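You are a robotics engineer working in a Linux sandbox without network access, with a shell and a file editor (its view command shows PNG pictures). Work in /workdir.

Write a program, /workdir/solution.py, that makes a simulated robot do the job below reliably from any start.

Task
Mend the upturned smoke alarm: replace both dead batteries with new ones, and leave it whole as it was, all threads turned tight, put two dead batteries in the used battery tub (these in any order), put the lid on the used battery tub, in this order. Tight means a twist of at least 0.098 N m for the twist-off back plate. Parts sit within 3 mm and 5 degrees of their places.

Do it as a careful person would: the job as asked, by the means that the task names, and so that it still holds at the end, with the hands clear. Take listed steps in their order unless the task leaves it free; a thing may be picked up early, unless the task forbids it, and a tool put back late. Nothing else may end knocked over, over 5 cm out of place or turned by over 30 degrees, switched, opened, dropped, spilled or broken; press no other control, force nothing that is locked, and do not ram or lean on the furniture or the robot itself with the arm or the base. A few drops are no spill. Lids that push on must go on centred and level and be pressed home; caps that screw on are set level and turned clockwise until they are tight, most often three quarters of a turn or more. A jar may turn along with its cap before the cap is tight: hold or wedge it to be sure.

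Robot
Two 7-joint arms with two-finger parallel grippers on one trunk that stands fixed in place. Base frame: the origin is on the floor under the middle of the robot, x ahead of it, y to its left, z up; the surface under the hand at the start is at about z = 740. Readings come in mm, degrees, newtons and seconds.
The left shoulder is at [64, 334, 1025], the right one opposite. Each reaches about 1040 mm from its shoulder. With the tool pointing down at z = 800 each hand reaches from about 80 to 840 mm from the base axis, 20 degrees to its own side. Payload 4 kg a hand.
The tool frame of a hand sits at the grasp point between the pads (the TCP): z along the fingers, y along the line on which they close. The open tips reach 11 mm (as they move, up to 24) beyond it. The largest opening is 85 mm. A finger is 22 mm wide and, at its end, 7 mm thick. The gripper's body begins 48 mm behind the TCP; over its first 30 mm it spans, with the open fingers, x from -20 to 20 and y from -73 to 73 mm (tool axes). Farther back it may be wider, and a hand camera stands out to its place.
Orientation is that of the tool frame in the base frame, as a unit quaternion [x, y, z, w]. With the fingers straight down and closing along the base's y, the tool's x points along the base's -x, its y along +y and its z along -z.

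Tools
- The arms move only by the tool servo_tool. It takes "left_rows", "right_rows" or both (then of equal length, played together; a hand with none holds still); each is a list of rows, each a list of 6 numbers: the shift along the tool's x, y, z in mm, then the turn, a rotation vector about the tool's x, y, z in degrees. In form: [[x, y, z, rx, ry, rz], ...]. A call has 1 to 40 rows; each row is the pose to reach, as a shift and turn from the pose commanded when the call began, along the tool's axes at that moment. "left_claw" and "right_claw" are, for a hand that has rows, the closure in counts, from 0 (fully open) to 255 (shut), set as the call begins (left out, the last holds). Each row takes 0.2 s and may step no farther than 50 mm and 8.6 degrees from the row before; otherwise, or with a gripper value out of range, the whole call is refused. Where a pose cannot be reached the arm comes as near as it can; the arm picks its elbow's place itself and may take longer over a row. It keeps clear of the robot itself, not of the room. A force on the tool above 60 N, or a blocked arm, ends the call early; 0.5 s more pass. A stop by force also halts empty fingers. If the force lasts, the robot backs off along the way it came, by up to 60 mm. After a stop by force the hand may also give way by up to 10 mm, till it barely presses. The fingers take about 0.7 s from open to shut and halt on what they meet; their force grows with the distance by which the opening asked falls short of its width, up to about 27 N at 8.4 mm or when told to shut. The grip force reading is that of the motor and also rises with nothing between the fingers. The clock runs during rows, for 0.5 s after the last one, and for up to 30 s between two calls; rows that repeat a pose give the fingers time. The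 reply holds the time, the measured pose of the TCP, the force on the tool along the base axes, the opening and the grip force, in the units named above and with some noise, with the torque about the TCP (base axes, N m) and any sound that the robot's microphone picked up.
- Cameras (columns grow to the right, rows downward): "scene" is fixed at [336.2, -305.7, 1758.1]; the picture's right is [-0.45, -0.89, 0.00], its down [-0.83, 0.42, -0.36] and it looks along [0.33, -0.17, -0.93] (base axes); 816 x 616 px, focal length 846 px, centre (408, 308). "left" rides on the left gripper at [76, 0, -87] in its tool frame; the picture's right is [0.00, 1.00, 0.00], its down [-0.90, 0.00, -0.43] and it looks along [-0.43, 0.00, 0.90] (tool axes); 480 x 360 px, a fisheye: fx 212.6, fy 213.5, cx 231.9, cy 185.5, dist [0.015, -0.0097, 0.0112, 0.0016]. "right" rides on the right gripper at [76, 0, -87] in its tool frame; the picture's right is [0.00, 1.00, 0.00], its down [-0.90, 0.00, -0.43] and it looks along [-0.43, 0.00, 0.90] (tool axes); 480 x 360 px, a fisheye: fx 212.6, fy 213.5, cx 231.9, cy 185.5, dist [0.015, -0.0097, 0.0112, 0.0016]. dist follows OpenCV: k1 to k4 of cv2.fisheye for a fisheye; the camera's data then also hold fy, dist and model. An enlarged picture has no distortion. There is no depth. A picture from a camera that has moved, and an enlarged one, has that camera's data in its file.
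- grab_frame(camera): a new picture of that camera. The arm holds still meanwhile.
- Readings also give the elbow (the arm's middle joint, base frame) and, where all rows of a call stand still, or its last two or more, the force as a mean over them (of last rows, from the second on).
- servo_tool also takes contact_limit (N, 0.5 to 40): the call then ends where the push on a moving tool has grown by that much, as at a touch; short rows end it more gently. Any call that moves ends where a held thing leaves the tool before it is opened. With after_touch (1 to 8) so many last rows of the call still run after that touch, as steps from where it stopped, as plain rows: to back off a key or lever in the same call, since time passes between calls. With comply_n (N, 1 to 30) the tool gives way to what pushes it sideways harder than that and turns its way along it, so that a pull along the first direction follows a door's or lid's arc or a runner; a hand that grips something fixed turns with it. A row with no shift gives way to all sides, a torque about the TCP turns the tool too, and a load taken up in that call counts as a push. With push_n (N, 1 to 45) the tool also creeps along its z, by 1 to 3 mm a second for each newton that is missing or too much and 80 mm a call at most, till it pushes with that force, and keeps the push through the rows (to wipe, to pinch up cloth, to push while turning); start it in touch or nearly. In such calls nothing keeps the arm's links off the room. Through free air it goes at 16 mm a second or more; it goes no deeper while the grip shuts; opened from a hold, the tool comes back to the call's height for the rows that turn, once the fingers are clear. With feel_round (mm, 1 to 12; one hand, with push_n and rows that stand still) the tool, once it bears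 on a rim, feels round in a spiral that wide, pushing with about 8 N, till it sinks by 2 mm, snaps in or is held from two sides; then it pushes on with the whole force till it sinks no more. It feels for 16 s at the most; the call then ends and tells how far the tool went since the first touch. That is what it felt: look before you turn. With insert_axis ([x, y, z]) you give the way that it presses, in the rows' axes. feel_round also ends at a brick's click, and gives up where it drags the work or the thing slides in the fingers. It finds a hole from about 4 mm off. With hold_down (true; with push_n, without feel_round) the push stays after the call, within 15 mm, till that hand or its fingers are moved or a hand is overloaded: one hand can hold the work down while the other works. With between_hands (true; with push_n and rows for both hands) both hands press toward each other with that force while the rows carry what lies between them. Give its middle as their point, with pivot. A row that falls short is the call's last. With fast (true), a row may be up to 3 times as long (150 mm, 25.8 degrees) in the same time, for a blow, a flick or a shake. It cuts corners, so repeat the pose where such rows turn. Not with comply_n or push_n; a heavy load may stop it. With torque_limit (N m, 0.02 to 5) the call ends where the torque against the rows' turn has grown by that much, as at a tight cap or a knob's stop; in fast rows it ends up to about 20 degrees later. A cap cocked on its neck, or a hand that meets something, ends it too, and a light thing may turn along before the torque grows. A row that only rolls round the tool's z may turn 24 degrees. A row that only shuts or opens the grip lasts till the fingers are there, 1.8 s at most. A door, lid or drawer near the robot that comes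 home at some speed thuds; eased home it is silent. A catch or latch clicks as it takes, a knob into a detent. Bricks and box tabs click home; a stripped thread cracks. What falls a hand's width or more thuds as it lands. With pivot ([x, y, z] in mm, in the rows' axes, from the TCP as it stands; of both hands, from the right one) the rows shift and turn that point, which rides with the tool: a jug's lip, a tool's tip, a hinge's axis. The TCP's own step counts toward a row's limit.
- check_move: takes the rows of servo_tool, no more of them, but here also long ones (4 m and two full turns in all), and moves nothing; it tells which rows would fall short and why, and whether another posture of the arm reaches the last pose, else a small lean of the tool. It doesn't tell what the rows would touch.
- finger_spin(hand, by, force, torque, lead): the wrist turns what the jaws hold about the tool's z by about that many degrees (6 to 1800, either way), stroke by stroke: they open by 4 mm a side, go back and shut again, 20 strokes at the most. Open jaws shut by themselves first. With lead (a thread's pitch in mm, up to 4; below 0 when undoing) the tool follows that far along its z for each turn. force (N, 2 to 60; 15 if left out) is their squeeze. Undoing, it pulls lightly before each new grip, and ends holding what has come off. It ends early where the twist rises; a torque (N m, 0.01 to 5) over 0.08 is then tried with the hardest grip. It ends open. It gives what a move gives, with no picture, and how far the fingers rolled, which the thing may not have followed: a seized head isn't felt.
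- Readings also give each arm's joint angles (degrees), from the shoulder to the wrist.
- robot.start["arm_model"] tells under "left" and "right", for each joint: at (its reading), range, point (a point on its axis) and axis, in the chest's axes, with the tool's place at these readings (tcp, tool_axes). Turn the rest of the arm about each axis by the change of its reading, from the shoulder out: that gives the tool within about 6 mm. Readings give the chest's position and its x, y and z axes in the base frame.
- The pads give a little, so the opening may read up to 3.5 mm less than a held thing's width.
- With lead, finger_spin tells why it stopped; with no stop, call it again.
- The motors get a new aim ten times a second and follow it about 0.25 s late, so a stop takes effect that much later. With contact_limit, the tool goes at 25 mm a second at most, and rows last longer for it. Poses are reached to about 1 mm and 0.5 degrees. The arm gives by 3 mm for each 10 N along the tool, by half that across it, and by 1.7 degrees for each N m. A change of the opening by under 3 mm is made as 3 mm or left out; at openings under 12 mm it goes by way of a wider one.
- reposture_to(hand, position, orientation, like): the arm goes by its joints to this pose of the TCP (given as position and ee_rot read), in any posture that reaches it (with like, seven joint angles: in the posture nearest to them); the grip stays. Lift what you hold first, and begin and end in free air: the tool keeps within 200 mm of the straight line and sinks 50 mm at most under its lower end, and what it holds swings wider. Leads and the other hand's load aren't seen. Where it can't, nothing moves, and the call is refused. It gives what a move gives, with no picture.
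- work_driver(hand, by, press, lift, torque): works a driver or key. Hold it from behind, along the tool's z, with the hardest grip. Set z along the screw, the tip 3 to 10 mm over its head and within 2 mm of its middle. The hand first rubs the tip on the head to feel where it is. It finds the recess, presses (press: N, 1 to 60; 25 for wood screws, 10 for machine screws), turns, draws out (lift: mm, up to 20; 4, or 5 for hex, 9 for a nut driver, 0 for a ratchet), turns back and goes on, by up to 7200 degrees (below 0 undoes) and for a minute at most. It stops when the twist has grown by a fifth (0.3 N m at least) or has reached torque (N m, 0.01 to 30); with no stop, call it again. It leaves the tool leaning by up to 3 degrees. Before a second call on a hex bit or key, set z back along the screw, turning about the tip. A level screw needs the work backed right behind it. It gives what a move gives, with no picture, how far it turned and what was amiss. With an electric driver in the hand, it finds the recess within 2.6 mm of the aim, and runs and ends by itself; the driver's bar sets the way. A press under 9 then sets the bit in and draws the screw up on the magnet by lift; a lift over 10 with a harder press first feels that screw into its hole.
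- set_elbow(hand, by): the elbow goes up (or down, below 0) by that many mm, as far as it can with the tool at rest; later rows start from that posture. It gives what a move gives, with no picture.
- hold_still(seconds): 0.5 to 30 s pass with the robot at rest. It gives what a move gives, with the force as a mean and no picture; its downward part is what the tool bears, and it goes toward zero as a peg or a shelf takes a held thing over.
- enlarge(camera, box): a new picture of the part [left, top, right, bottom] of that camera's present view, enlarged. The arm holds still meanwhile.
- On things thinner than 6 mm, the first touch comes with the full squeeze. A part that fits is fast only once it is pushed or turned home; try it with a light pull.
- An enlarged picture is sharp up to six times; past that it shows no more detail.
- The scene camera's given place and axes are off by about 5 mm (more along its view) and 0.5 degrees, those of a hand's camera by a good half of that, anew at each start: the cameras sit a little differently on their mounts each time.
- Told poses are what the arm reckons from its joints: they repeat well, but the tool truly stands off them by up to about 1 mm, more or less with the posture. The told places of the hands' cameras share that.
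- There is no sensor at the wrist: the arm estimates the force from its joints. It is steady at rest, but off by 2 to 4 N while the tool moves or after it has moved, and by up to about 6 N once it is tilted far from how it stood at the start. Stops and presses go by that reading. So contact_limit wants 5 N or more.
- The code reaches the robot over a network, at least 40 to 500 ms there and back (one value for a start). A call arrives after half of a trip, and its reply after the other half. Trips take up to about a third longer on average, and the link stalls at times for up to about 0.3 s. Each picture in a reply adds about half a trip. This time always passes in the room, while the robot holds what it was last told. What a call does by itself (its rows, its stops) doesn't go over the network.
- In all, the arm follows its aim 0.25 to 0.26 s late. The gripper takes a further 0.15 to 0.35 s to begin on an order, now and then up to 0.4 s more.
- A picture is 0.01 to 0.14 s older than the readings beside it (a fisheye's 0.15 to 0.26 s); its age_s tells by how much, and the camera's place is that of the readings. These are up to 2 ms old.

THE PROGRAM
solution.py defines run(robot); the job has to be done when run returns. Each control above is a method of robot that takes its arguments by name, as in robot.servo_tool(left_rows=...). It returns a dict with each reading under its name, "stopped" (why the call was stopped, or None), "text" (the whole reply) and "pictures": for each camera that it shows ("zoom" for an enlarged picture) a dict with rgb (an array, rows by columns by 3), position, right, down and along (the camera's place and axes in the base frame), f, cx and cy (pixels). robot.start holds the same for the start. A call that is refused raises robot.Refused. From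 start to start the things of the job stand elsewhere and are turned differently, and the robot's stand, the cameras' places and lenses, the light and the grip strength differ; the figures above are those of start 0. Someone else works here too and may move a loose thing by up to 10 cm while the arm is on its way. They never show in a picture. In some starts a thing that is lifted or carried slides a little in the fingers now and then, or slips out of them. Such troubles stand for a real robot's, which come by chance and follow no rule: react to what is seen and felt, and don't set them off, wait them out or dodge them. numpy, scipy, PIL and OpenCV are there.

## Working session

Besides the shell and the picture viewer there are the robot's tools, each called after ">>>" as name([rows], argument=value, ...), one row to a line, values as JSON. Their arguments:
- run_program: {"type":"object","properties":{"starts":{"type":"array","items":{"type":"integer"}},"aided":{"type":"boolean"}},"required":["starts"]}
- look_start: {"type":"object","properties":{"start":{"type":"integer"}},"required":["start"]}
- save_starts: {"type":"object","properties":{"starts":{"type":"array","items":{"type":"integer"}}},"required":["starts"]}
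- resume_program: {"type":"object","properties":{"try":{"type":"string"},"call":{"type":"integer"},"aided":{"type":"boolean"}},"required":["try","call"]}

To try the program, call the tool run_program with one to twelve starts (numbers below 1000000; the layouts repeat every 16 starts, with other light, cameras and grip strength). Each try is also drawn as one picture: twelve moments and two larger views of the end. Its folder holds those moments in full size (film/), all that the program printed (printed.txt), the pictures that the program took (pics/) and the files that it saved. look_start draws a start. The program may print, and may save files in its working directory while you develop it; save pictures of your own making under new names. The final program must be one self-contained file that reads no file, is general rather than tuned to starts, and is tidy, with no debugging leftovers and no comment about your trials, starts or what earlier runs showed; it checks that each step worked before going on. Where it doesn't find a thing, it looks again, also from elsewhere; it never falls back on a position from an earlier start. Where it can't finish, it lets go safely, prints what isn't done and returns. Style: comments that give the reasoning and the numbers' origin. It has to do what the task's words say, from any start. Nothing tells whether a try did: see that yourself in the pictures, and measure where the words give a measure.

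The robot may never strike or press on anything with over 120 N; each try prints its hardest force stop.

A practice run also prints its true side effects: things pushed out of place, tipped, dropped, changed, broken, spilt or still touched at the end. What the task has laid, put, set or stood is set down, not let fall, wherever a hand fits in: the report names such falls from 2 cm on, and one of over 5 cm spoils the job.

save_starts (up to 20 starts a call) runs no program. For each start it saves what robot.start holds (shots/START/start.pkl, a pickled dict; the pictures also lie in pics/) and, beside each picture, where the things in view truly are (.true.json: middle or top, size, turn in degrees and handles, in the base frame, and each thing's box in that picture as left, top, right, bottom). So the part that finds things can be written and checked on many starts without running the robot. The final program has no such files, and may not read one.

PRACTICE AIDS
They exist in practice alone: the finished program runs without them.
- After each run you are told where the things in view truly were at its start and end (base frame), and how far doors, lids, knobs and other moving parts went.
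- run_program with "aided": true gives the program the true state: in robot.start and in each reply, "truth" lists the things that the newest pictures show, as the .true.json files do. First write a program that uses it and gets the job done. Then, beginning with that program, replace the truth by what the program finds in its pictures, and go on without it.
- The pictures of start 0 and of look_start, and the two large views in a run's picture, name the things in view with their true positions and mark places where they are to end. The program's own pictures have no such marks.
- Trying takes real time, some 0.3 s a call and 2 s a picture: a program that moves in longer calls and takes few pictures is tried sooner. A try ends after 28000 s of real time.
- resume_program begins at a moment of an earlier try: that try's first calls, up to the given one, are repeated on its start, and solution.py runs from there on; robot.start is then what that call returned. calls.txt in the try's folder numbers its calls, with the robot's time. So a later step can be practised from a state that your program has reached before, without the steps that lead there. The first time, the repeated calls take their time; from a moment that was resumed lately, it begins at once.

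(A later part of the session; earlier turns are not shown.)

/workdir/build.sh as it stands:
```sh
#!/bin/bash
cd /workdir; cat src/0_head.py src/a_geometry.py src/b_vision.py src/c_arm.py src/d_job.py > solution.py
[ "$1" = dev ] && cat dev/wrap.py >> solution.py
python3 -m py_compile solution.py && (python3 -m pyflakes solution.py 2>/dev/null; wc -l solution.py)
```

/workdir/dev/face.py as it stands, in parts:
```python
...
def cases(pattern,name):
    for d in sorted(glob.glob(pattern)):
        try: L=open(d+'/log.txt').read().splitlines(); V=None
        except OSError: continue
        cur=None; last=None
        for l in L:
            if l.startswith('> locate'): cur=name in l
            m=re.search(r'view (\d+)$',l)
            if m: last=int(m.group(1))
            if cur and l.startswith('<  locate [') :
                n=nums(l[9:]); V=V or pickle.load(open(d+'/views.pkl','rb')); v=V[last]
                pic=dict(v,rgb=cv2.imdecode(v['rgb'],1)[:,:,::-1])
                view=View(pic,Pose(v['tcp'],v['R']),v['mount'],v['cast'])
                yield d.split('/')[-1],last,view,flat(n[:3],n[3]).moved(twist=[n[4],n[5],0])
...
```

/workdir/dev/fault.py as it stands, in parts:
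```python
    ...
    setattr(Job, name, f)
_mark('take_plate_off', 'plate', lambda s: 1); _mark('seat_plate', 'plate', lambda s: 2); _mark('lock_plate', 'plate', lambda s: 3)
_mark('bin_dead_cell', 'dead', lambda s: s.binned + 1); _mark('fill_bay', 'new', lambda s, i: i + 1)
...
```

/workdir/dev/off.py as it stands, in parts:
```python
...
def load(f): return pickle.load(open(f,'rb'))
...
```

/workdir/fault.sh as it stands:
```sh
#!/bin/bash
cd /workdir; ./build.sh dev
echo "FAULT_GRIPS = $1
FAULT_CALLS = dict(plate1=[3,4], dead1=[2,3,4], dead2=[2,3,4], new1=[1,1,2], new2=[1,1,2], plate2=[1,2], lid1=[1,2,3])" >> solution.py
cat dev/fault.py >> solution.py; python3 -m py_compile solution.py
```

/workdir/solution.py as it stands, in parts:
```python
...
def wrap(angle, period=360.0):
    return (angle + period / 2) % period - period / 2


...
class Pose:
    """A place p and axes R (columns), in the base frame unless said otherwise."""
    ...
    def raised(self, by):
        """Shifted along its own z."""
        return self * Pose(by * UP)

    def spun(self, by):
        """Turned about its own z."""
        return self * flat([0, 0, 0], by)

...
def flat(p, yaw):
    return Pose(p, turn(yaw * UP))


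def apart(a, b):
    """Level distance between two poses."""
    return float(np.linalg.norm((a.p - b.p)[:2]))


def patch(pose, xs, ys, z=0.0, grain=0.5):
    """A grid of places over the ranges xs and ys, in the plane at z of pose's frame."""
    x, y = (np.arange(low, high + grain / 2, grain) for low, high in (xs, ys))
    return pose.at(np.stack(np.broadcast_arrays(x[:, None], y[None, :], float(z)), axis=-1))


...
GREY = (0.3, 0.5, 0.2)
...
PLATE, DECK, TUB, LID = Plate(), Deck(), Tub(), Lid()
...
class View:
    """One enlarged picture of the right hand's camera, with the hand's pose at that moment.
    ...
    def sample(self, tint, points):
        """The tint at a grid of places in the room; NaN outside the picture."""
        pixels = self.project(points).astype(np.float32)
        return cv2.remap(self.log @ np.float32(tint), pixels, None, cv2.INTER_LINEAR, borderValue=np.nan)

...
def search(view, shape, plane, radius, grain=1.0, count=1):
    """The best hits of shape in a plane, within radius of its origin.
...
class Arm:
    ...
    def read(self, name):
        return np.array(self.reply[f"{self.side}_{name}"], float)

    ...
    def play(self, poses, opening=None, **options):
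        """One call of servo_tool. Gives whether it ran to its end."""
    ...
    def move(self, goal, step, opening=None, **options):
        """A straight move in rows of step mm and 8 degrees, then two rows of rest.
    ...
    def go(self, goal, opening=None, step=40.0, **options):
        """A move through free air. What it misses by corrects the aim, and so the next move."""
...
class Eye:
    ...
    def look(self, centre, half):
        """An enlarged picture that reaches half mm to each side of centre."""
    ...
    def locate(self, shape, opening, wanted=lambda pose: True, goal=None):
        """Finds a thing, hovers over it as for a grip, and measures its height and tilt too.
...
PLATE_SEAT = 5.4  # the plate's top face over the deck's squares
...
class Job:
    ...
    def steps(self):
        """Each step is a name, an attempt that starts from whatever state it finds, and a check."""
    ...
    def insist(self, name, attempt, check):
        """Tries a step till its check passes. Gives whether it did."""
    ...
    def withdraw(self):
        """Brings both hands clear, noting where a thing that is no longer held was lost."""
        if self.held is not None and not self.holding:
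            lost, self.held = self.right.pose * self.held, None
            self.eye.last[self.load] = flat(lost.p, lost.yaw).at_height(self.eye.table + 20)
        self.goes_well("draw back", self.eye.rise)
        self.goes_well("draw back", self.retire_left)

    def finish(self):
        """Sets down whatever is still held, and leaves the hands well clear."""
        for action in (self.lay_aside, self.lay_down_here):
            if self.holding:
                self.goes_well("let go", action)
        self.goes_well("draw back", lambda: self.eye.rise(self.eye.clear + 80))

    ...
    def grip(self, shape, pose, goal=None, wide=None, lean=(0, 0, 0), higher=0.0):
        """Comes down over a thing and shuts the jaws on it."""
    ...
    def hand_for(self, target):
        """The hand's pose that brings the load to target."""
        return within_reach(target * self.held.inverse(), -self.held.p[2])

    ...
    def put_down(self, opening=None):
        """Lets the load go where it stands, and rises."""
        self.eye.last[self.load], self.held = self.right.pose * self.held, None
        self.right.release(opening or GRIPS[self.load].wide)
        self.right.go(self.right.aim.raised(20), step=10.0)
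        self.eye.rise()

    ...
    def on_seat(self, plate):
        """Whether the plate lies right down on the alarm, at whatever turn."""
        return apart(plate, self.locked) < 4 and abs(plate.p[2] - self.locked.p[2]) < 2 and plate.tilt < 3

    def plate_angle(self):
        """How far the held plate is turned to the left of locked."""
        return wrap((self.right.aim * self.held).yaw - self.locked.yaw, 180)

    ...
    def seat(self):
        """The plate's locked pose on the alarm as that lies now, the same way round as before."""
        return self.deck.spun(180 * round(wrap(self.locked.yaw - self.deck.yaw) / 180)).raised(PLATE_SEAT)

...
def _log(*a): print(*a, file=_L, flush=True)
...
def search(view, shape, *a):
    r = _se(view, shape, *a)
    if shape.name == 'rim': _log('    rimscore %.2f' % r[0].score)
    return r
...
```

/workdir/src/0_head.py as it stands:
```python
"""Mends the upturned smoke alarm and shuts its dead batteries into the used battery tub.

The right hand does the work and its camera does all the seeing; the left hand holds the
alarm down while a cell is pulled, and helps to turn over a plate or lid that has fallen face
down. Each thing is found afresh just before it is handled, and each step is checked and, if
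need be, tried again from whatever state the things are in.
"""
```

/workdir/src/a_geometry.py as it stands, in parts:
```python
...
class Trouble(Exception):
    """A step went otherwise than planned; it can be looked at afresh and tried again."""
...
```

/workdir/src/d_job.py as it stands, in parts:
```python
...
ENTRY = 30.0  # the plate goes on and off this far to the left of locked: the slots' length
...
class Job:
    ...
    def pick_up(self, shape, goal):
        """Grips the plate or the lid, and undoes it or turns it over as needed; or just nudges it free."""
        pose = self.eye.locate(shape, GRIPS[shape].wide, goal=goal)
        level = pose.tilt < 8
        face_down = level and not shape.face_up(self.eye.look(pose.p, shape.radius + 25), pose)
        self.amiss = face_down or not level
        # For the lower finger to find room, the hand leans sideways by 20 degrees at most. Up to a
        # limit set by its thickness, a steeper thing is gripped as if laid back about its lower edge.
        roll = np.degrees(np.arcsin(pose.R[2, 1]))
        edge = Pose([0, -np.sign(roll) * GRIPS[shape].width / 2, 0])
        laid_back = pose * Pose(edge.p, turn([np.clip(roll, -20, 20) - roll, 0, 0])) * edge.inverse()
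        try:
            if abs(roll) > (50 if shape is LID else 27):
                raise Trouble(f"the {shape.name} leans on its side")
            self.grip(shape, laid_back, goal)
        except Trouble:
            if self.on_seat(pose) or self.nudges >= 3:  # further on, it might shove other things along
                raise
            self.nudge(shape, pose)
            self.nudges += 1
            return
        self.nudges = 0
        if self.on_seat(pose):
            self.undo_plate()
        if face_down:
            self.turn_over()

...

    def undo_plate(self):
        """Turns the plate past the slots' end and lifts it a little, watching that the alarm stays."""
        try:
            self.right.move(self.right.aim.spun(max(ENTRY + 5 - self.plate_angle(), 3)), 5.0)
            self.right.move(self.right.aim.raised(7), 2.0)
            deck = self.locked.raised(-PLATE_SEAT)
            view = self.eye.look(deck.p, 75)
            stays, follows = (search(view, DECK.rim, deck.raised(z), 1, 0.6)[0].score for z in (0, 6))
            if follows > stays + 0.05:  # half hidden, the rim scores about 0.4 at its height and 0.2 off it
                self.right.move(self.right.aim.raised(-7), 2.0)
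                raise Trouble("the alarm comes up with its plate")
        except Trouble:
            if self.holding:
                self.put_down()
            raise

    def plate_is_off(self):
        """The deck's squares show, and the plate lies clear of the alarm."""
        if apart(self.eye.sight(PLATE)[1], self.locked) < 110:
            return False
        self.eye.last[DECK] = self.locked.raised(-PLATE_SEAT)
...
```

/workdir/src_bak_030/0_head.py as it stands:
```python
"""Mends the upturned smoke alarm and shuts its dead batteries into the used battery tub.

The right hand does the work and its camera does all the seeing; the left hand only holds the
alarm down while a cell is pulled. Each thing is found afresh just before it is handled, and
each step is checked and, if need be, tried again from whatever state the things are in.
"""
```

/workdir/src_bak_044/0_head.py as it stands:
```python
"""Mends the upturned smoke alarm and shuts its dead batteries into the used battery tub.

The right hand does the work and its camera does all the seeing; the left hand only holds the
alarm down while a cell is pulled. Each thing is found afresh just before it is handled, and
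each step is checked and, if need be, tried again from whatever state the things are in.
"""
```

View /workdir/m0.png

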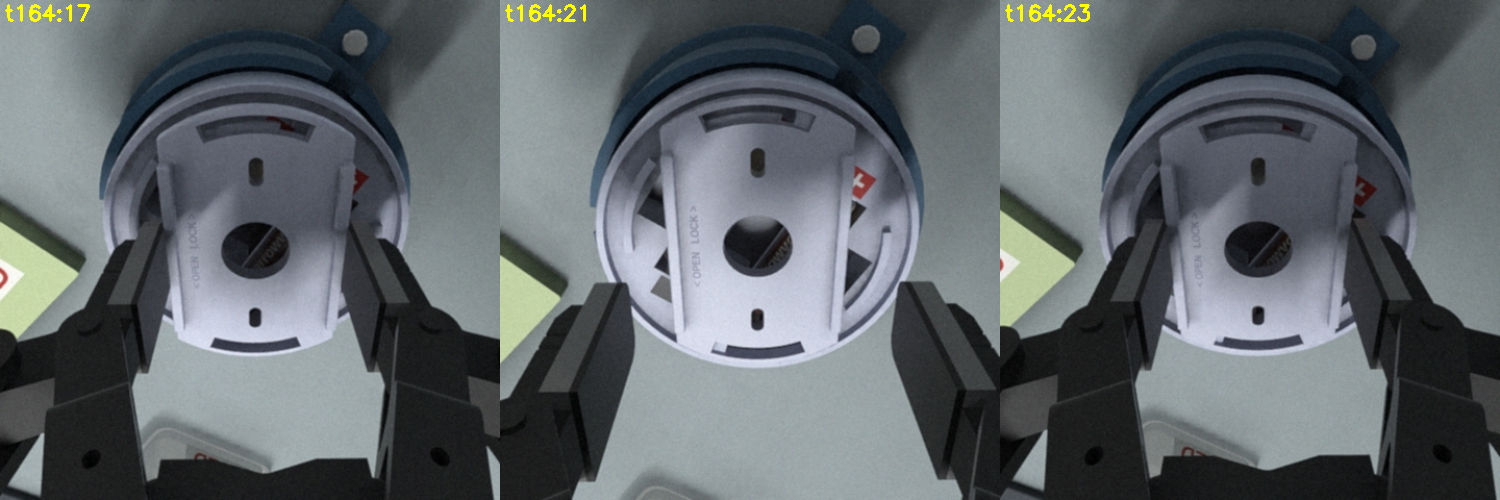

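```bash
cd /workdir; sed -i "s/_mark('lock_plate', 'plate', lambda s: 3)/_mark('lock_plate', 'plate', lambda s, p: 3)/" dev/fault.py
cat > dev/seat.py <<'E'


# ======================================================================== DEV ONLY: what frees a plate that fell back on its seat
def _state(job):
    job.eye.look(job.locked.p, 75)
    a = [t for t in _S['truth'] if 'upturned' in t['name']][0]; p = [t for t in _S['truth'] if 'twist' in t['name']][0]
    return a['centre'][2], wrap(p['yaw'] - a['yaw']), a['yaw'], p['centre'][2]
def _try(job, turns):
    out = []
    for t in turns:
        job.right.move(job.right.aim.spun(t), 5.0); out.append(round(float(job.right.read('ft_torque')[2]), 2))
    s0 = _state(job); n0 = len(_S['views']) - 1
    job.right.move(job.right.aim.raised(7), 2.0); s1 = _state(job)
    job.right.move(job.right.aim.raised(7), 2.0); s2 = _state(job)
    up = s2[0] > s0[0] + 3
    print(turns, 'Tz', out, 'rel', s0[1], 'UP' if up else 'free', end=' | ')
    _log('SAMPLE', n0, int(up), job.locked.p, job.locked.yaw)
    if up: job.right.move(job.right.aim.raised(-14), 2.0)
    return not up
def _run(robot):
    import os
    rng = np.random.default_rng(int.from_bytes(os.urandom(4), 'little'))
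    job = Job(robot); steps = job.steps()
    for s in steps[:1]: job.insist(*s)
    variants = [[35]] + [VARIANTS[i] for i in rng.permutation(len(VARIANTS))]
    for turns in variants:
        pose = job.eye.locate(PLATE, 63.0, goal=job.locked)
        print('lies %.0f z%.1f' % (wrap(pose.yaw - job.locked.yaw), pose.p[2] - job.locked.p[2]), end=' ')
        if not job.on_seat(pose): break
        job.grip(PLATE, pose, job.locked)
        for t in (turns, [3], [3], [3], [-25, 30]):
            if _try(job, t): break
        else:
            job.put_down(); break
        print()
        job.right.move(job.right.aim.spun(rng.choice(DROP_AT) - job.plate_angle()), 5.0)
        job.right.width = 0; job.right.play([job.right.aim], 60); job.right.play([job.right.aim] * 3)
        job.withdraw(); job.eye.last[PLATE] = job.locked.spun(33)
    job.finish()
E
./build.sh dev; echo "VARIANTS = [[0], [6], [-10, 10], [-3], [-20, 20]]; DROP_AT=[35]" >> solution.py; cat dev/seat.py >> solution.py; python3 -m py_compile solution.py
```

```text
1459 solution.py
```

>>> run_program(starts=[170,171], aided=true)

```text
start 170: the program ran to its end; ended at 200 s after 127 calls; force stops 0; side effects: none; picture: runs/051_start170/film.png
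truly, at the start (base frame, mm): fresh battery middle [629.0, -619.0, 751.0], turned -70.0 degrees; fresh battery middle [674.0, -602.0, 751.0], turned 110.0 degrees; twist-off back plate middle [650.0, -470.0, 795.0], turned -90.0 degrees; dead battery middle [664.0, -471.0, 783.0], turned -90.0 degrees; used battery tub top [521.0, -656.0, 744.0], turned -81.0 degrees; used battery tub middle [521.0, -656.0, 758.0], turned -81.0 degrees; upturned smoke alarm middle [650.0, -470.0, 771.0], turned -90.0 degrees; blue terminal plug middle [546.0, 13.0, 756.0], turned -90.0 degrees; white terminal plug middle [546.0, -39.0, 756.0], turned -90.0 degrees; orange terminal plug middle [546.0, -91.0, 756.0], turned -90.0 degrees; yellow terminal plug middle [546.0, -143.0, 756.0], turned -90.0 degrees; grey relay middle [604.0, 13.0, 758.0], turned -90.0 degrees; grey relay middle [604.0, -39.0, 758.0], turned -90.0 degrees; red fuse carrier middle [604.0, -91.0, 756.0], turned -90.0 degrees; small clear tray middle [652.0, -611.0, 746.0], turned -70.0 degrees; red fuse carrier middle [604.0, -143.0, 756.0], turned -90.0 degrees
truly, at the end (base frame, mm): fresh battery middle [629.0, -619.0, 751.0], turned -70.0 degrees; fresh battery middle [674.0, -602.0, 751.0], turned 110.0 degrees; twist-off back plate middle [649.0, -470.0, 799.0], turned -54.0 degrees; dead battery middle [635.0, -471.0, 783.0], turned -90.0 degrees; dead battery middle [664.0, -471.0, 783.0], turned -90.0 degrees; used battery tub top [521.0, -656.0, 744.0], turned -81.0 degrees; used battery tub middle [521.0, -656.0, 758.0], turned -81.0 degrees; upturned smoke alarm middle [649.0, -470.0, 771.0], turned -90.0 degrees; green tub lid middle [692.0, -343.0, 745.0], turned -86.0 degrees; small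 clear tray middle [652.0, -611.0, 746.0], turned -70.0 degrees; battery leaflet middle [884.0, -497.0, 873.0], turned -84.0 degrees; blue terminal plug middle [546.0, 13.0, 756.0], turned -90.0 degrees; white terminal plug middle [546.0, -39.0, 756.0], turned -90.0 degrees; wing nut middle [662.0, -143.0, 755.0], turned -90.0 degrees; red fuse carrier middle [604.0, -143.0, 756.0], turned -90.0 degrees; grey relay middle [604.0, 13.0, 758.0], turned -90.0 degrees
lies -0 z-0.4 [35] Tz [-0.03] rel 33.0 free | 
lies 35 z-0.0 [-20, 20] Tz [0.11, -0.17] rel 33.0 free | 
lies 35 z0.6 [-3] Tz [-0.05] rel 33.0 UP | [3] Tz [-0.03] rel 34.0 UP | [3] Tz [-0.09] rel 37.0 UP | [3] Tz [-1.24] rel 36.0 free | 
lies 34 z0.1 [6] Tz [-1.48] rel 33.0 free | 
lies 36 z3.5

start 171: the program ran to its end; ended at 111 s after 70 calls; force stops 0; side effects: none; picture: runs/051_start171/film.png
truly, at the start (base frame, mm): fresh battery middle [637.0, -640.0, 751.0], turned -61.0 degrees; fresh battery middle [678.0, -616.0, 751.0], turned 119.0 degrees; twist-off back plate middle [650.0, -420.0, 795.0], turned -90.0 degrees; dead battery middle [664.0, -421.0, 783.0], turned -90.0 degrees; used battery tub top [389.0, -260.0, 744.0], turned -139.0 degrees; used battery tub middle [389.0, -260.0, 758.0], turned -139.0 degrees; grey relay middle [604.0, 11.0, 758.0], turned -90.0 degrees; white terminal plug middle [546.0, 11.0, 756.0], turned -90.0 degrees; orange terminal plug middle [546.0, -41.0, 756.0], turned -90.0 degrees; red fuse carrier middle [604.0, -41.0, 756.0], turned -90.0 degrees; grey relay middle [604.0, 63.0, 758.0], turned -90.0 degrees; blue terminal plug middle [546.0, 63.0, 756.0], turned -90.0 degrees; yellow terminal plug middle [546.0,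 -93.0, 756.0], turned -90.0 degrees; red fuse carrier middle [604.0, -93.0, 756.0], turned -90.0 degrees; brass thumb nut middle [662.0, 11.0, 753.0], turned -90.0 degrees; brass thumb nut middle [662.0, -41.0, 753.0], turned -90.0 degrees
truly, at the end (base frame, mm): fresh battery middle [637.0, -640.0, 751.0], turned -61.0 degrees; fresh battery middle [678.0, -616.0, 751.0], turned 119.0 degrees; twist-off back plate middle [650.0, -420.0, 799.0], turned -54.0 degrees; dead battery middle [636.0, -421.0, 783.0], turned -89.0 degrees; dead battery middle [665.0, -420.0, 783.0], turned -89.0 degrees; used battery tub top [389.0, -260.0, 744.0], turned -139.0 degrees; used battery tub middle [389.0, -260.0, 758.0], turned -139.0 degrees; upturned smoke alarm middle [650.0, -420.0, 771.0], turned -89.0 degrees; green tub lid middle [591.0, -292.0, 745.0], turned -89.0 degrees; battery leaflet middle [907.0, -386.0, 873.0], turned -92.0 degrees; small clear tray middle [658.0, -628.0, 746.0], turned -61.0 degrees; blue terminal plug middle [546.0, 63.0, 756.0], turned -90.0 degrees; white terminal plug middle [546.0, 11.0, 756.0], turned -90.0 degrees; orange terminal plug middle [546.0, -41.0, 756.0], turned -90.0 degrees; grey relay middle [604.0, 63.0, 758.0], turned -90.0 degrees; wing nut middle [662.0, -93.0, 755.0], turned -90.0 degrees
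lies -0 z-0.0 [35] Tz [0.07] rel 34.0 free | 
lies 34 z0.4 [-20, 20] Tz [0.14, -0.08] rel 33.0 free | 
lies 36 z4.1
```

```bash
cd /workdir; python3 - <<'E'
s=open('dev/seat.py').read()
i=s.index("    variants = ")
s=s[:i]+'''    for k in range(9):
        pose = job.eye.locate(PLATE, 63.0, goal=job.locked)
        lies = wrap(pose.yaw - job.locked.yaw, 180)
        print('lies %.0f z%.1f' % (lies, pose.p[2] - job.locked.p[2]), end=' ')
        if pose.tilt > 6 or apart(pose, job.locked) > 6: break
        job.grip(PLATE, pose, job.locked)
        lies = round(float(job.plate_angle()))
        tries = [[35 - lies]] if lies < 15 else [[0]] * (k % 2) + [[-20, 20 + max(35 - lies, 0)], [3], [3]]
        if not job.on_seat(pose): tries = [[0]] + tries
        for t in tries:
            if _try(job, t): break
        else:
            job.put_down(); break
        print()
        job.right.go(job.hand_for(job.locked.spun(rng.uniform(22, 36)).raised(rng.uniform(6, 16))), step=5.0)
        job.right.width = 0; job.right.play([job.right.aim], 60); job.right.play([job.right.aim] * 3)
        job.withdraw(); job.eye.last[PLATE] = job.locked.spun(30)
    job.finish()
'''
open('dev/seat.py','w').write(s)
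E
./build.sh dev; cat dev/seat.py >> solution.py; python3 -m py_compile solution.py
```

```text
1459 solution.py
```

>>> run_program(starts=[172,173,174,175], aided=true)

```text
start 172: the program ran to its end; ended at 315 s after 223 calls; force stops 0; side effects: none; picture: runs/052_start172/film.png
truly, at the start (base frame, mm): fresh battery middle [513.0, -544.0, 751.0], turned -95.0 degrees; fresh battery middle [561.0, -548.0, 751.0], turned 85.0 degrees; twist-off back plate middle [650.0, -420.0, 795.0], turned -90.0 degrees; used battery tub top [407.0, -392.0, 744.0], turned -16.0 degrees; used battery tub middle [407.0, -392.0, 758.0], turned -16.0 degrees; small clear tray middle [537.0, -546.0, 746.0], turned -95.0 degrees; orange terminal plug middle [546.0, -41.0, 756.0], turned -90.0 degrees; white terminal plug middle [546.0, 11.0, 756.0], turned -90.0 degrees; yellow terminal plug middle [546.0, -93.0, 756.0], turned -90.0 degrees; blue terminal plug middle [546.0, 63.0, 756.0], turned -90.0 degrees; upturned smoke alarm middle [650.0, -420.0, 771.0], turned -90.0 degrees; grey relay middle [604.0, 11.0, 758.0], turned -90.0 degrees; red fuse carrier middle [604.0, -41.0, 756.0], turned -90.0 degrees; red fuse carrier middle [604.0, -93.0, 756.0], turned -90.0 degrees; grey relay middle [604.0, 63.0, 758.0], turned -90.0 degrees; dark parts holder middle [645.0, -15.0, 748.0], turned -90.0 degrees
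truly, at the end (base frame, mm): fresh battery middle [513.0, -544.0, 751.0], turned -95.0 degrees; fresh battery middle [561.0, -548.0, 751.0], turned 85.0 degrees; twist-off back plate middle [651.0, -420.0, 799.0], turned -56.0 degrees; dead battery middle [636.0, -420.0, 783.0], turned -89.0 degrees; dead battery middle [665.0, -420.0, 783.0], turned -89.0 degrees; used battery tub top [407.0, -392.0, 744.0], turned -16.0 degrees; used battery tub middle [407.0, -392.0, 758.0], turned -16.0 degrees; upturned smoke alarm middle [650.0, -419.0, 771.0], turned -89.0 degrees; battery leaflet middle [869.0, -436.0, 873.0], turned -93.0 degrees; green tub lid middle [570.0, -278.0, 745.0], turned -66.0 degrees; small clear tray middle [537.0, -546.0, 746.0], turned -95.0 degrees; blue terminal plug middle [546.0, 63.0, 756.0], turned -90.0 degrees; white terminal plug middle [546.0, 11.0, 756.0], turned -90.0 degrees; orange terminal plug middle [546.0, -41.0, 756.0], turned -90.0 degrees; grey relay middle [604.0, 63.0, 758.0], turned -90.0 degrees; wing nut middle [662.0, -93.0, 755.0], turned -90.0 degrees
lies -0 z-0.3 [35] Tz [-0.08] rel 33.0 free | 
lies 30 z0.0 [0] Tz [0.04] rel 29.0 UP | [-20, 25] Tz [0.25, 0.2] rel 34.0 free | 
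lies 27 z4.2 [0] Tz [0.08] rel 26.0 free | 
lies 31 z0.0 [0] Tz [0.04] rel 30.0 UP | [-20, 24] Tz [0.12, 0.01] rel 35.0 free | 
lies 28 z4.1 [0] Tz [0.13] rel 27.0 free | 
lies 30 z-0.3 [0] Tz [0.1] rel 29.0 UP | [-20, 25] Tz [-0.16, 0.04] rel 34.0 free | 
lies 36 z3.5 [0] Tz [0.01] rel 35.0 free | 
lies 31 z0.5 [0] Tz [0.07] rel 29.0 UP | [-20, 24] Tz [0.12, 0.05] rel 33.0 free | 
lies 29 z4.0 [0] Tz [0.02] rel 28.0 free |

start 173: the program ran to its end; ended at 300 s after 208 calls; force stops 0; side effects: none; picture: runs/052_start173/film.png
truly, at the start (base frame, mm): fresh battery middle [655.0, -555.0, 751.0], turned -90.0 degrees; fresh battery middle [703.0, -554.0, 751.0], turned 90.0 degrees; twist-off back plate middle [650.0, -420.0, 795.0], turned -90.0 degrees; dead battery middle [665.0, -421.0, 783.0], turned -90.0 degrees; used battery tub top [573.0, -236.0, 744.0], turned 62.0 degrees; used battery tub middle [573.0, -236.0, 758.0], turned 62.0 degrees; orange terminal plug middle [546.0, -41.0, 756.0], turned -90.0 degrees; white terminal plug middle [546.0, 11.0, 756.0], turned -90.0 degrees; yellow terminal plug middle [546.0, -93.0, 756.0], turned -90.0 degrees; blue terminal plug middle [546.0, 63.0, 756.0], turned -90.0 degrees; red fuse carrier middle [604.0, -41.0, 756.0], turned -90.0 degrees; grey relay middle [604.0, 11.0, 758.0], turned -90.0 degrees; red fuse carrier middle [604.0, -93.0, 756.0], turned -90.0 degrees; grey relay middle [604.0, 63.0, 758.0], turned -90.0 degrees; dark parts holder middle [645.0, -15.0, 748.0], turned -90.0 degrees; brass thumb nut middle [662.0, -41.0, 753.0], turned -90.0 degrees
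truly, at the end (base frame, mm): fresh battery middle [655.0, -555.0, 751.0], turned -90.0 degrees; fresh battery middle [703.0, -554.0, 751.0], turned 90.0 degrees; twist-off back plate middle [650.0, -419.0, 795.0], turned -56.0 degrees; dead battery middle [636.0, -420.0, 783.0], turned -89.0 degrees; dead battery middle [665.0, -420.0, 783.0], turned -89.0 degrees; used battery tub top [573.0, -236.0, 744.0], turned 62.0 degrees; used battery tub middle [573.0, -236.0, 758.0], turned 62.0 degrees; upturned smoke alarm middle [650.0, -419.0, 771.0], turned -89.0 degrees; small clear tray middle [679.0, -554.0, 746.0], turned -90.0 degrees; green tub lid middle [710.0, -235.0, 745.0], turned -98.0 degrees; battery leaflet middle [890.0, -510.0, 873.0], turned -89.0 degrees; blue terminal plug middle [546.0, 63.0, 756.0], turned -90.0 degrees; white terminal plug middle [546.0, 11.0, 756.0], turned -90.0 degrees; orange terminal plug middle [546.0, -41.0, 756.0], turned -90.0 degrees; grey relay middle [604.0, 63.0, 758.0], turned -90.0 degrees; wing nut middle [662.0, -93.0, 755.0], turned -90.0 degrees
lies 0 z0.2 [35] Tz [0.07] rel 34.0 free | 
lies 31 z0.9 [0] Tz [0.04] rel 31.0 UP | [-20, 24] Tz [0.21, 0.17] rel 35.0 free | 
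lies 25 z4.0 [0] Tz [0.1] rel 25.0 free | 
lies 31 z4.0 [0] Tz [0.03] rel 31.0 free | 
lies 28 z0.9 [-20, 27] Tz [0.06, 0.02] rel 33.0 free | 
lies 27 z4.4 [0] Tz [0.12] rel 26.0 free | 
lies 32 z4.2 [0] Tz [0.04] rel 31.0 free | 
lies 32 z0.7 [0] Tz [0.16] rel 31.0 UP | [-20, 23] Tz [0.22, 0.0] rel 34.0 free | 
lies 24 z4.4 [0] Tz [0.07] rel 23.0 free |

start 174: the program ran to its end; ended at 306 s after 216 calls; force stops 0; side effects: none; picture: runs/052_start174/film.png
truly, at the start (base frame, mm): fresh battery middle [549.0, -504.0, 751.0], turned -114.0 degrees; fresh battery middle [593.0, -523.0, 751.0], turned 66.0 degrees; twist-off back plate middle [700.0, -420.0, 795.0], turned -90.0 degrees; dead battery middle [685.0, -421.0, 783.0], turned -90.0 degrees; dead battery middle [714.0, -421.0, 783.0], turned -90.0 degrees; used battery tub top [540.0, -256.0, 744.0], turned 78.0 degrees; used battery tub middle [540.0, -256.0, 758.0], turned 78.0 degrees; white terminal plug middle [596.0, 11.0, 756.0], turned -90.0 degrees; orange terminal plug middle [596.0, -41.0, 756.0], turned -90.0 degrees; blue terminal plug middle [596.0, 63.0, 756.0], turned -90.0 degrees; yellow terminal plug middle [596.0, -93.0, 756.0], turned -90.0 degrees; grey relay middle [654.0, 11.0, 758.0], turned -90.0 degrees; red fuse carrier middle [654.0, -41.0, 756.0], turned -90.0 degrees; grey relay middle [654.0, 63.0, 758.0], turned -90.0 degrees; red fuse carrier middle [654.0, -93.0, 756.0], turned -90.0 degrees; brass thumb nut middle [712.0, 11.0, 753.0], turned -90.0 degrees
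truly, at the end (base frame, mm): fresh battery middle [549.0, -504.0, 751.0], turned -114.0 degrees; fresh battery middle [593.0, -523.0, 751.0], turned 66.0 degrees; twist-off back plate middle [701.0, -420.0, 799.0], turned -57.0 degrees; dead battery middle [685.0, -421.0, 783.0], turned -89.0 degrees; dead battery middle [714.0, -421.0, 783.0], turned -89.0 degrees; used battery tub top [540.0, -256.0, 744.0], turned 78.0 degrees; used battery tub middle [540.0, -256.0, 758.0], turned 78.0 degrees; upturned smoke alarm middle [699.0, -420.0, 771.0], turned -89.0 degrees; small clear tray middle [571.0, -513.0, 746.0], turned -114.0 degrees; green tub lid middle [689.0, -239.0, 745.0], turned -75.0 degrees; battery leaflet middle [971.0, -308.0, 873.0], turned -91.0 degrees; blue terminal plug middle [596.0, 63.0, 756.0], turned -90.0 degrees; white terminal plug middle [596.0, 11.0, 756.0], turned -90.0 degrees; wing nut middle [712.0, -93.0, 755.0], turned -90.0 degrees; red fuse carrier middle [654.0, -93.0, 756.0], turned -90.0 degrees; yellow terminal plug middle [596.0, -93.0, 756.0], turned -90.0 degrees
lies 0 z-0.1 [35] Tz [0.19] rel 34.0 free | 
lies 34 z0.3 [0] Tz [0.12] rel 34.0 UP | [-20, 21] Tz [0.06, 0.28] rel 34.0 free | 
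lies 26 z4.4 [0] Tz [0.11] rel 25.0 free | 
lies 35 z0.5 [0] Tz [0.09] rel 34.0 UP | [-20, 20] Tz [0.14, 0.1] rel 33.0 UP | [3] Tz [0.05] rel 37.0 free | 
lies 35 z0.4 [-20, 20] Tz [0.07, 0.16] rel 34.0 free | 
lies 31 z4.2 [0] Tz [0.11] rel 30.0 free | 
lies 30 z-0.0 [-20, 25] Tz [0.27, 0.17] rel 35.0 free | 
lies 36 z3.9 [0] Tz [0.26] rel 36.0 free | 
lies 31 z4.1 [0] Tz [0.17] rel 30.0 free |

start 175: the program ran to its end; ended at 312 s after 210 calls; force stops 0; side effects: none; picture: runs/052_start175/film.png
truly, at the start (base frame, mm): fresh battery middle [557.0, -598.0, 751.0], turned -53.0 degrees; fresh battery middle [596.0, -570.0, 751.0], turned 127.0 degrees; twist-off back plate middle [650.0, -420.0, 795.0], turned -90.0 degrees; dead battery middle [664.0, -421.0, 783.0], turned -90.0 degrees; used battery tub top [500.0, -338.0, 744.0], turned 48.0 degrees; used battery tub middle [500.0, -338.0, 758.0], turned 48.0 degrees; orange terminal plug middle [546.0, -41.0, 756.0], turned -90.0 degrees; white terminal plug middle [546.0, 11.0, 756.0], turned -90.0 degrees; yellow terminal plug middle [546.0, -93.0, 756.0], turned -90.0 degrees; red fuse carrier middle [604.0, -41.0, 756.0], turned -90.0 degrees; grey relay middle [604.0, 11.0, 758.0], turned -90.0 degrees; red fuse carrier middle [604.0, -93.0, 756.0], turned -90.0 degrees; blue terminal plug middle [546.0, 63.0, 756.0], turned -90.0 degrees; grey relay middle [604.0, 63.0, 758.0], turned -90.0 degrees; brass thumb nut middle [662.0, -41.0, 753.0], turned -90.0 degrees; brass thumb nut middle [662.0, 11.0, 753.0], turned -90.0 degrees
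truly, at the end (base frame, mm): fresh battery middle [557.0, -598.0, 751.0], turned -53.0 degrees; fresh battery middle [596.0, -570.0, 751.0], turned 127.0 degrees; twist-off back plate middle [651.0, -420.0, 799.0], turned -65.0 degrees; dead battery middle [636.0, -421.0, 783.0], turned -89.0 degrees; dead battery middle [665.0, -420.0, 783.0], turned -89.0 degrees; used battery tub top [500.0, -338.0, 744.0], turned 48.0 degrees; used battery tub middle [500.0, -338.0, 758.0], turned 48.0 degrees; upturned smoke alarm middle [650.0, -420.0, 771.0], turned -89.0 degrees; small clear tray middle [577.0, -584.0, 746.0], turned -53.0 degrees; green tub lid middle [656.0, -226.0, 745.0], turned -70.0 degrees; battery leaflet middle [914.0, -483.0, 873.0], turned -92.0 degrees; blue terminal plug middle [546.0, 63.0, 756.0], turned -90.0 degrees; white terminal plug middle [546.0, 11.0, 756.0], turned -90.0 degrees; orange terminal plug middle [546.0, -41.0, 756.0], turned -90.0 degrees; grey relay middle [604.0, 63.0, 758.0], turned -90.0 degrees; wing nut middle [662.0, -93.0, 755.0], turned -90.0 degrees
lies 0 z-0.1 [35] Tz [-0.05] rel 33.0 free | 
lies 33 z-0.1 [0] Tz [-0.04] rel 32.0 UP | [-20, 22] Tz [0.2, 0.07] rel 35.0 free | 
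lies 35 z0.4 [-20, 20] Tz [0.02, 0.07] rel 34.0 free | 
lies 36 z4.1 [0] Tz [0.06] rel 35.0 free | 
lies 32 z0.3 [-20, 23] Tz [0.11, 0.02] rel 34.0 free | 
lies 32 z0.3 [0] Tz [0.04] rel 32.0 UP | [-20, 23] Tz [0.14, -0.01] rel 35.0 free | 
lies 25 z4.0 [0] Tz [-0.01] rel 24.0 free | 
lies 33 z4.1 [0] Tz [0.12] rel 32.0 free | 
lies 33 z0.3 [-20, 22] Tz [0.09, 0.08] rel 35.0 free |
```

```bash
cd /workdir; ./build.sh; cp solution.py /tmp/sol.py; cat > /tmp/up.py <<'E'
import sys,glob,re,pickle,cv2,numpy as np
sys.path.insert(0,'/tmp'); from sol import *
def mk(v):
    p=dict(v,rgb=cv2.imdecode(v['rgb'],1)[:,:,::-1]); return View(p,Pose(v['tcp'],v['R']),v['mount'],v['cast'])
S=[]
for d in sorted(glob.glob('/workdir/runs/05[12]_*')):
    V=pickle.load(open(d+'/views.pkl','rb'))
    for l in open(d+'/log.txt'):
        m=re.match(r'SAMPLE (\d+) (\d) \[(.*)\] (\S+)',l)
        if m:
            n=int(m.group(1)); S.append((int(m.group(2)),[mk(V[n+i]) for i in range(3)],flat([float(x) for x in m.group(3).split()],float(m.group(4)))))
print(len(S))
def rng(name,f):
    r=[(u,f(v,l)) for u,v,l in S]
    for k in (0,1):
        a=np.array([x for u,x in r if u==k]); print(name,'UP  ' if k else 'free',len(a),np.round(a.min(0),2),np.round(np.median(a,0),2),np.round(a.max(0),2))
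def rim(i,z,rad):
    def f(v,l):
        deck=l.raised(-PLATE_SEAT); a,b=(search(v[i],DECK.rim,deck.raised(h),rad,0.6)[0].score for h in (0,z)); return [a,b,b-a]
    return f
rng('rim7',rim(1,6,1)); rng('rim14',rim(2,13,1)); rng('rim14 r2',rim(2,13,2))
def same(i,r0,r1):
    def f(v,l):
        pts=patch(l.raised(-2.7),(-55,55),(-55,55)); r=np.linalg.norm(pts-l.raised(-2.7).p,axis=-1); ring=(r>r0)&(r<r1)
        a=v[0].sample(GREY,pts); b=v[i].sample(GREY,pts); c=v[i].sample(GREY,pts+v[i].hand.p-v[0].hand.p)
        st,fo=(np.nanmean(np.abs(x-a)[ring]) for x in (b,c)); ms,mf=(np.nanmedian(np.abs(x-a)[ring]) for x in (b,c))
        return [st,fo,fo/st,ms,mf,mf/ms]
    return f
for i in (1,2):
    for r in ((47,52),(44,52),(0,50)): rng(f'same{i}{r}',same(i,*r))
E
python3 /tmp/up.py
```

```text
1381 solution.py
56
rim7 free 42 [ 0.34  0.16 -0.26] [ 0.42  0.24 -0.17] [ 0.48  0.35 -0.08]
rim7 UP   14 [ 0.28  0.2  -0.12] [ 0.32  0.25 -0.06] [ 0.37  0.29 -0.03]
rim14 free 42 [ 0.38 -0.04 -0.49] [ 0.44  0.03 -0.41] [ 0.5   0.12 -0.33]
rim14 UP   14 [ 0.24  0.15 -0.12] [ 0.26  0.21 -0.05] [ 0.28  0.24 -0.01]
rim14 r2 free 42 [ 0.4   0.07 -0.36] [ 0.45  0.13 -0.31] [ 0.5   0.26 -0.18]
rim14 r2 UP   14 [ 0.26  0.19 -0.08] [ 0.27  0.22 -0.05] [ 0.28  0.26 -0.01]
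same1(47, 52) free 42 [0.11 0.12 0.73 0.04 0.05 0.96] [0.18 0.19 1.01 0.08 0.09 1.28] [0.3  0.27 1.55 0.15 0.16 2.02]
same1(47, 52) UP   14 [0.19 0.07 0.33 0.09 0.03 0.3 ] [0.23 0.12 0.51 0.12 0.07 0.6 ] [0.27 0.14 0.61 0.15 0.1  0.73]
same1(44, 52) free 42 [0.16 0.13 0.75 0.05 0.06 0.89] [0.2  0.18 0.91 0.09 0.09 1.11] [0.28 0.26 1.16 0.16 0.15 1.55]
same1(44, 52) UP   14 [0.23 0.06 0.23 0.1  0.03 0.25] [0.27 0.11 0.41 0.13 0.07 0.57] [0.3  0.14 0.51 0.16 0.1  0.68]
same1(0, 50) free 42 [0.15 0.08 0.47 0.05 0.02 0.25] [0.2  0.12 0.62 0.08 0.05 0.65] [0.24 0.18 0.89 0.15 0.15 1.03]
same1(0, 50) UP   14 [0.19 0.03 0.17 0.08 0.02 0.25] [0.23 0.08 0.38 0.1  0.06 0.6 ] [0.26 0.12 0.51 0.16 0.1  0.96]
same2(47, 52) free 42 [0.12 0.15 0.87 0.06 0.06 0.91] [0.19 0.22 1.12 0.08 0.1  1.23] [0.31 0.32 1.69 0.17 0.21 1.9 ]
same2(47, 52) UP   14 [0.27 0.09 0.3  0.13 0.03 0.19] [0.3  0.13 0.4  0.15 0.06 0.39] [0.35 0.17 0.64 0.19 0.13 0.81]
same2(44, 52) free 42 [0.18 0.16 0.8  0.07 0.06 0.75] [0.22 0.23 0.97 0.1  0.11 1.05] [0.31 0.3  1.27 0.18 0.19 1.52]
same2(44, 52) UP   14 [0.29 0.08 0.25 0.15 0.03 0.17] [0.32 0.11 0.35 0.17 0.06 0.34] [0.35 0.15 0.52 0.19 0.12 0.66]
same2(0, 50) free 42 [0.24 0.1  0.39 0.11 0.02 0.16] [0.28 0.14 0.5  0.14 0.05 0.34] [0.34 0.24 0.71 0.19 0.15 0.82]
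same2(0, 50) UP   14 [0.28 0.04 0.12 0.15 0.02 0.1 ] [0.31 0.07 0.22 0.18 0.05 0.29] [0.35 0.13 0.39 0.24 0.12 0.54]
```

```bash
cd /workdir; cat > /tmp/rs.py <<'E'
import glob,numpy as np
A=[]
for f in sorted(glob.glob('runs/0[234]*/log.txt')):
    r=[float(l.split()[-1]) for l in open(f) if 'rimscore' in l]
    if len(r)>=2: A.append((r[0],r[1],f.split('/')[1]))
a=np.array([x[:2] for x in A]); print(len(a), np.percentile(a[:,0],[0,2,10,50,100]), np.percentile(a[:,1],[0,50,90,100])); print(sorted(A)[:6])
E
python3 /tmp/rs.py
```

```text
45 [0.36 0.36 0.37 0.39 0.48] [0.16  0.22  0.266 0.33 ]
[(0.36, 0.17, '047_start149'), (0.36, 0.21, '040_start119'), (0.36, 0.27, '046_start146'), (0.37, 0.18, '047_start151'), (0.37, 0.2, '040_start110'), (0.37, 0.23, '042_start124')]
```

```bash
cd /workdir; python3 - <<'E'
p='src/d_job.py'; s=open(p).read()
i=s.index("    def undo_plate(self):"); j=s.index("        except Trouble:",i)
s=s[:i]+'''    def undo_plate(self):
        """Turns the plate past the slots' end and lifts it a little, watching that the alarm stays.

        A plate that has dropped back onto its seat is caught there; it comes free only when it
        is turned some way in, and then out past where it lay.
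        """
        lies = self.plate_angle()
        try:
            if lies > 20:
                self.right.move(self.right.aim.spun(-20), 5.0)
            self.right.move(self.right.aim.spun(max(ENTRY + 5, lies + 2.5) - self.plate_angle()), 5.0)
            self.right.move(self.right.aim.raised(14), 3.0)
            deck = self.locked.raised(-PLATE_SEAT)
            view = self.eye.look(deck.p, 75)
            stays, follows = (search(view, DECK.rim, deck.raised(z), 1, 0.6)[0].score for z in (0, 13))
            # Half hidden, a rim that stays scores about 0.4 more at its old height; a lifted one 0.1 at most.
            if stays - follows < 0.2:
                self.right.move(self.right.aim.raised(-14), 2.0)
                raise Trouble("the alarm comes up with its plate")
'''+s[j:]
open(p,'w').write(s)
E
sed -i 's/plate1=\[3,4\]/plate1=[2,3,3,4,5]/' fault.sh; ./fault.sh "['plate1','plate2','lid1']"; awk 'length>120' src/*.py
```

```text
1467 solution.py
```

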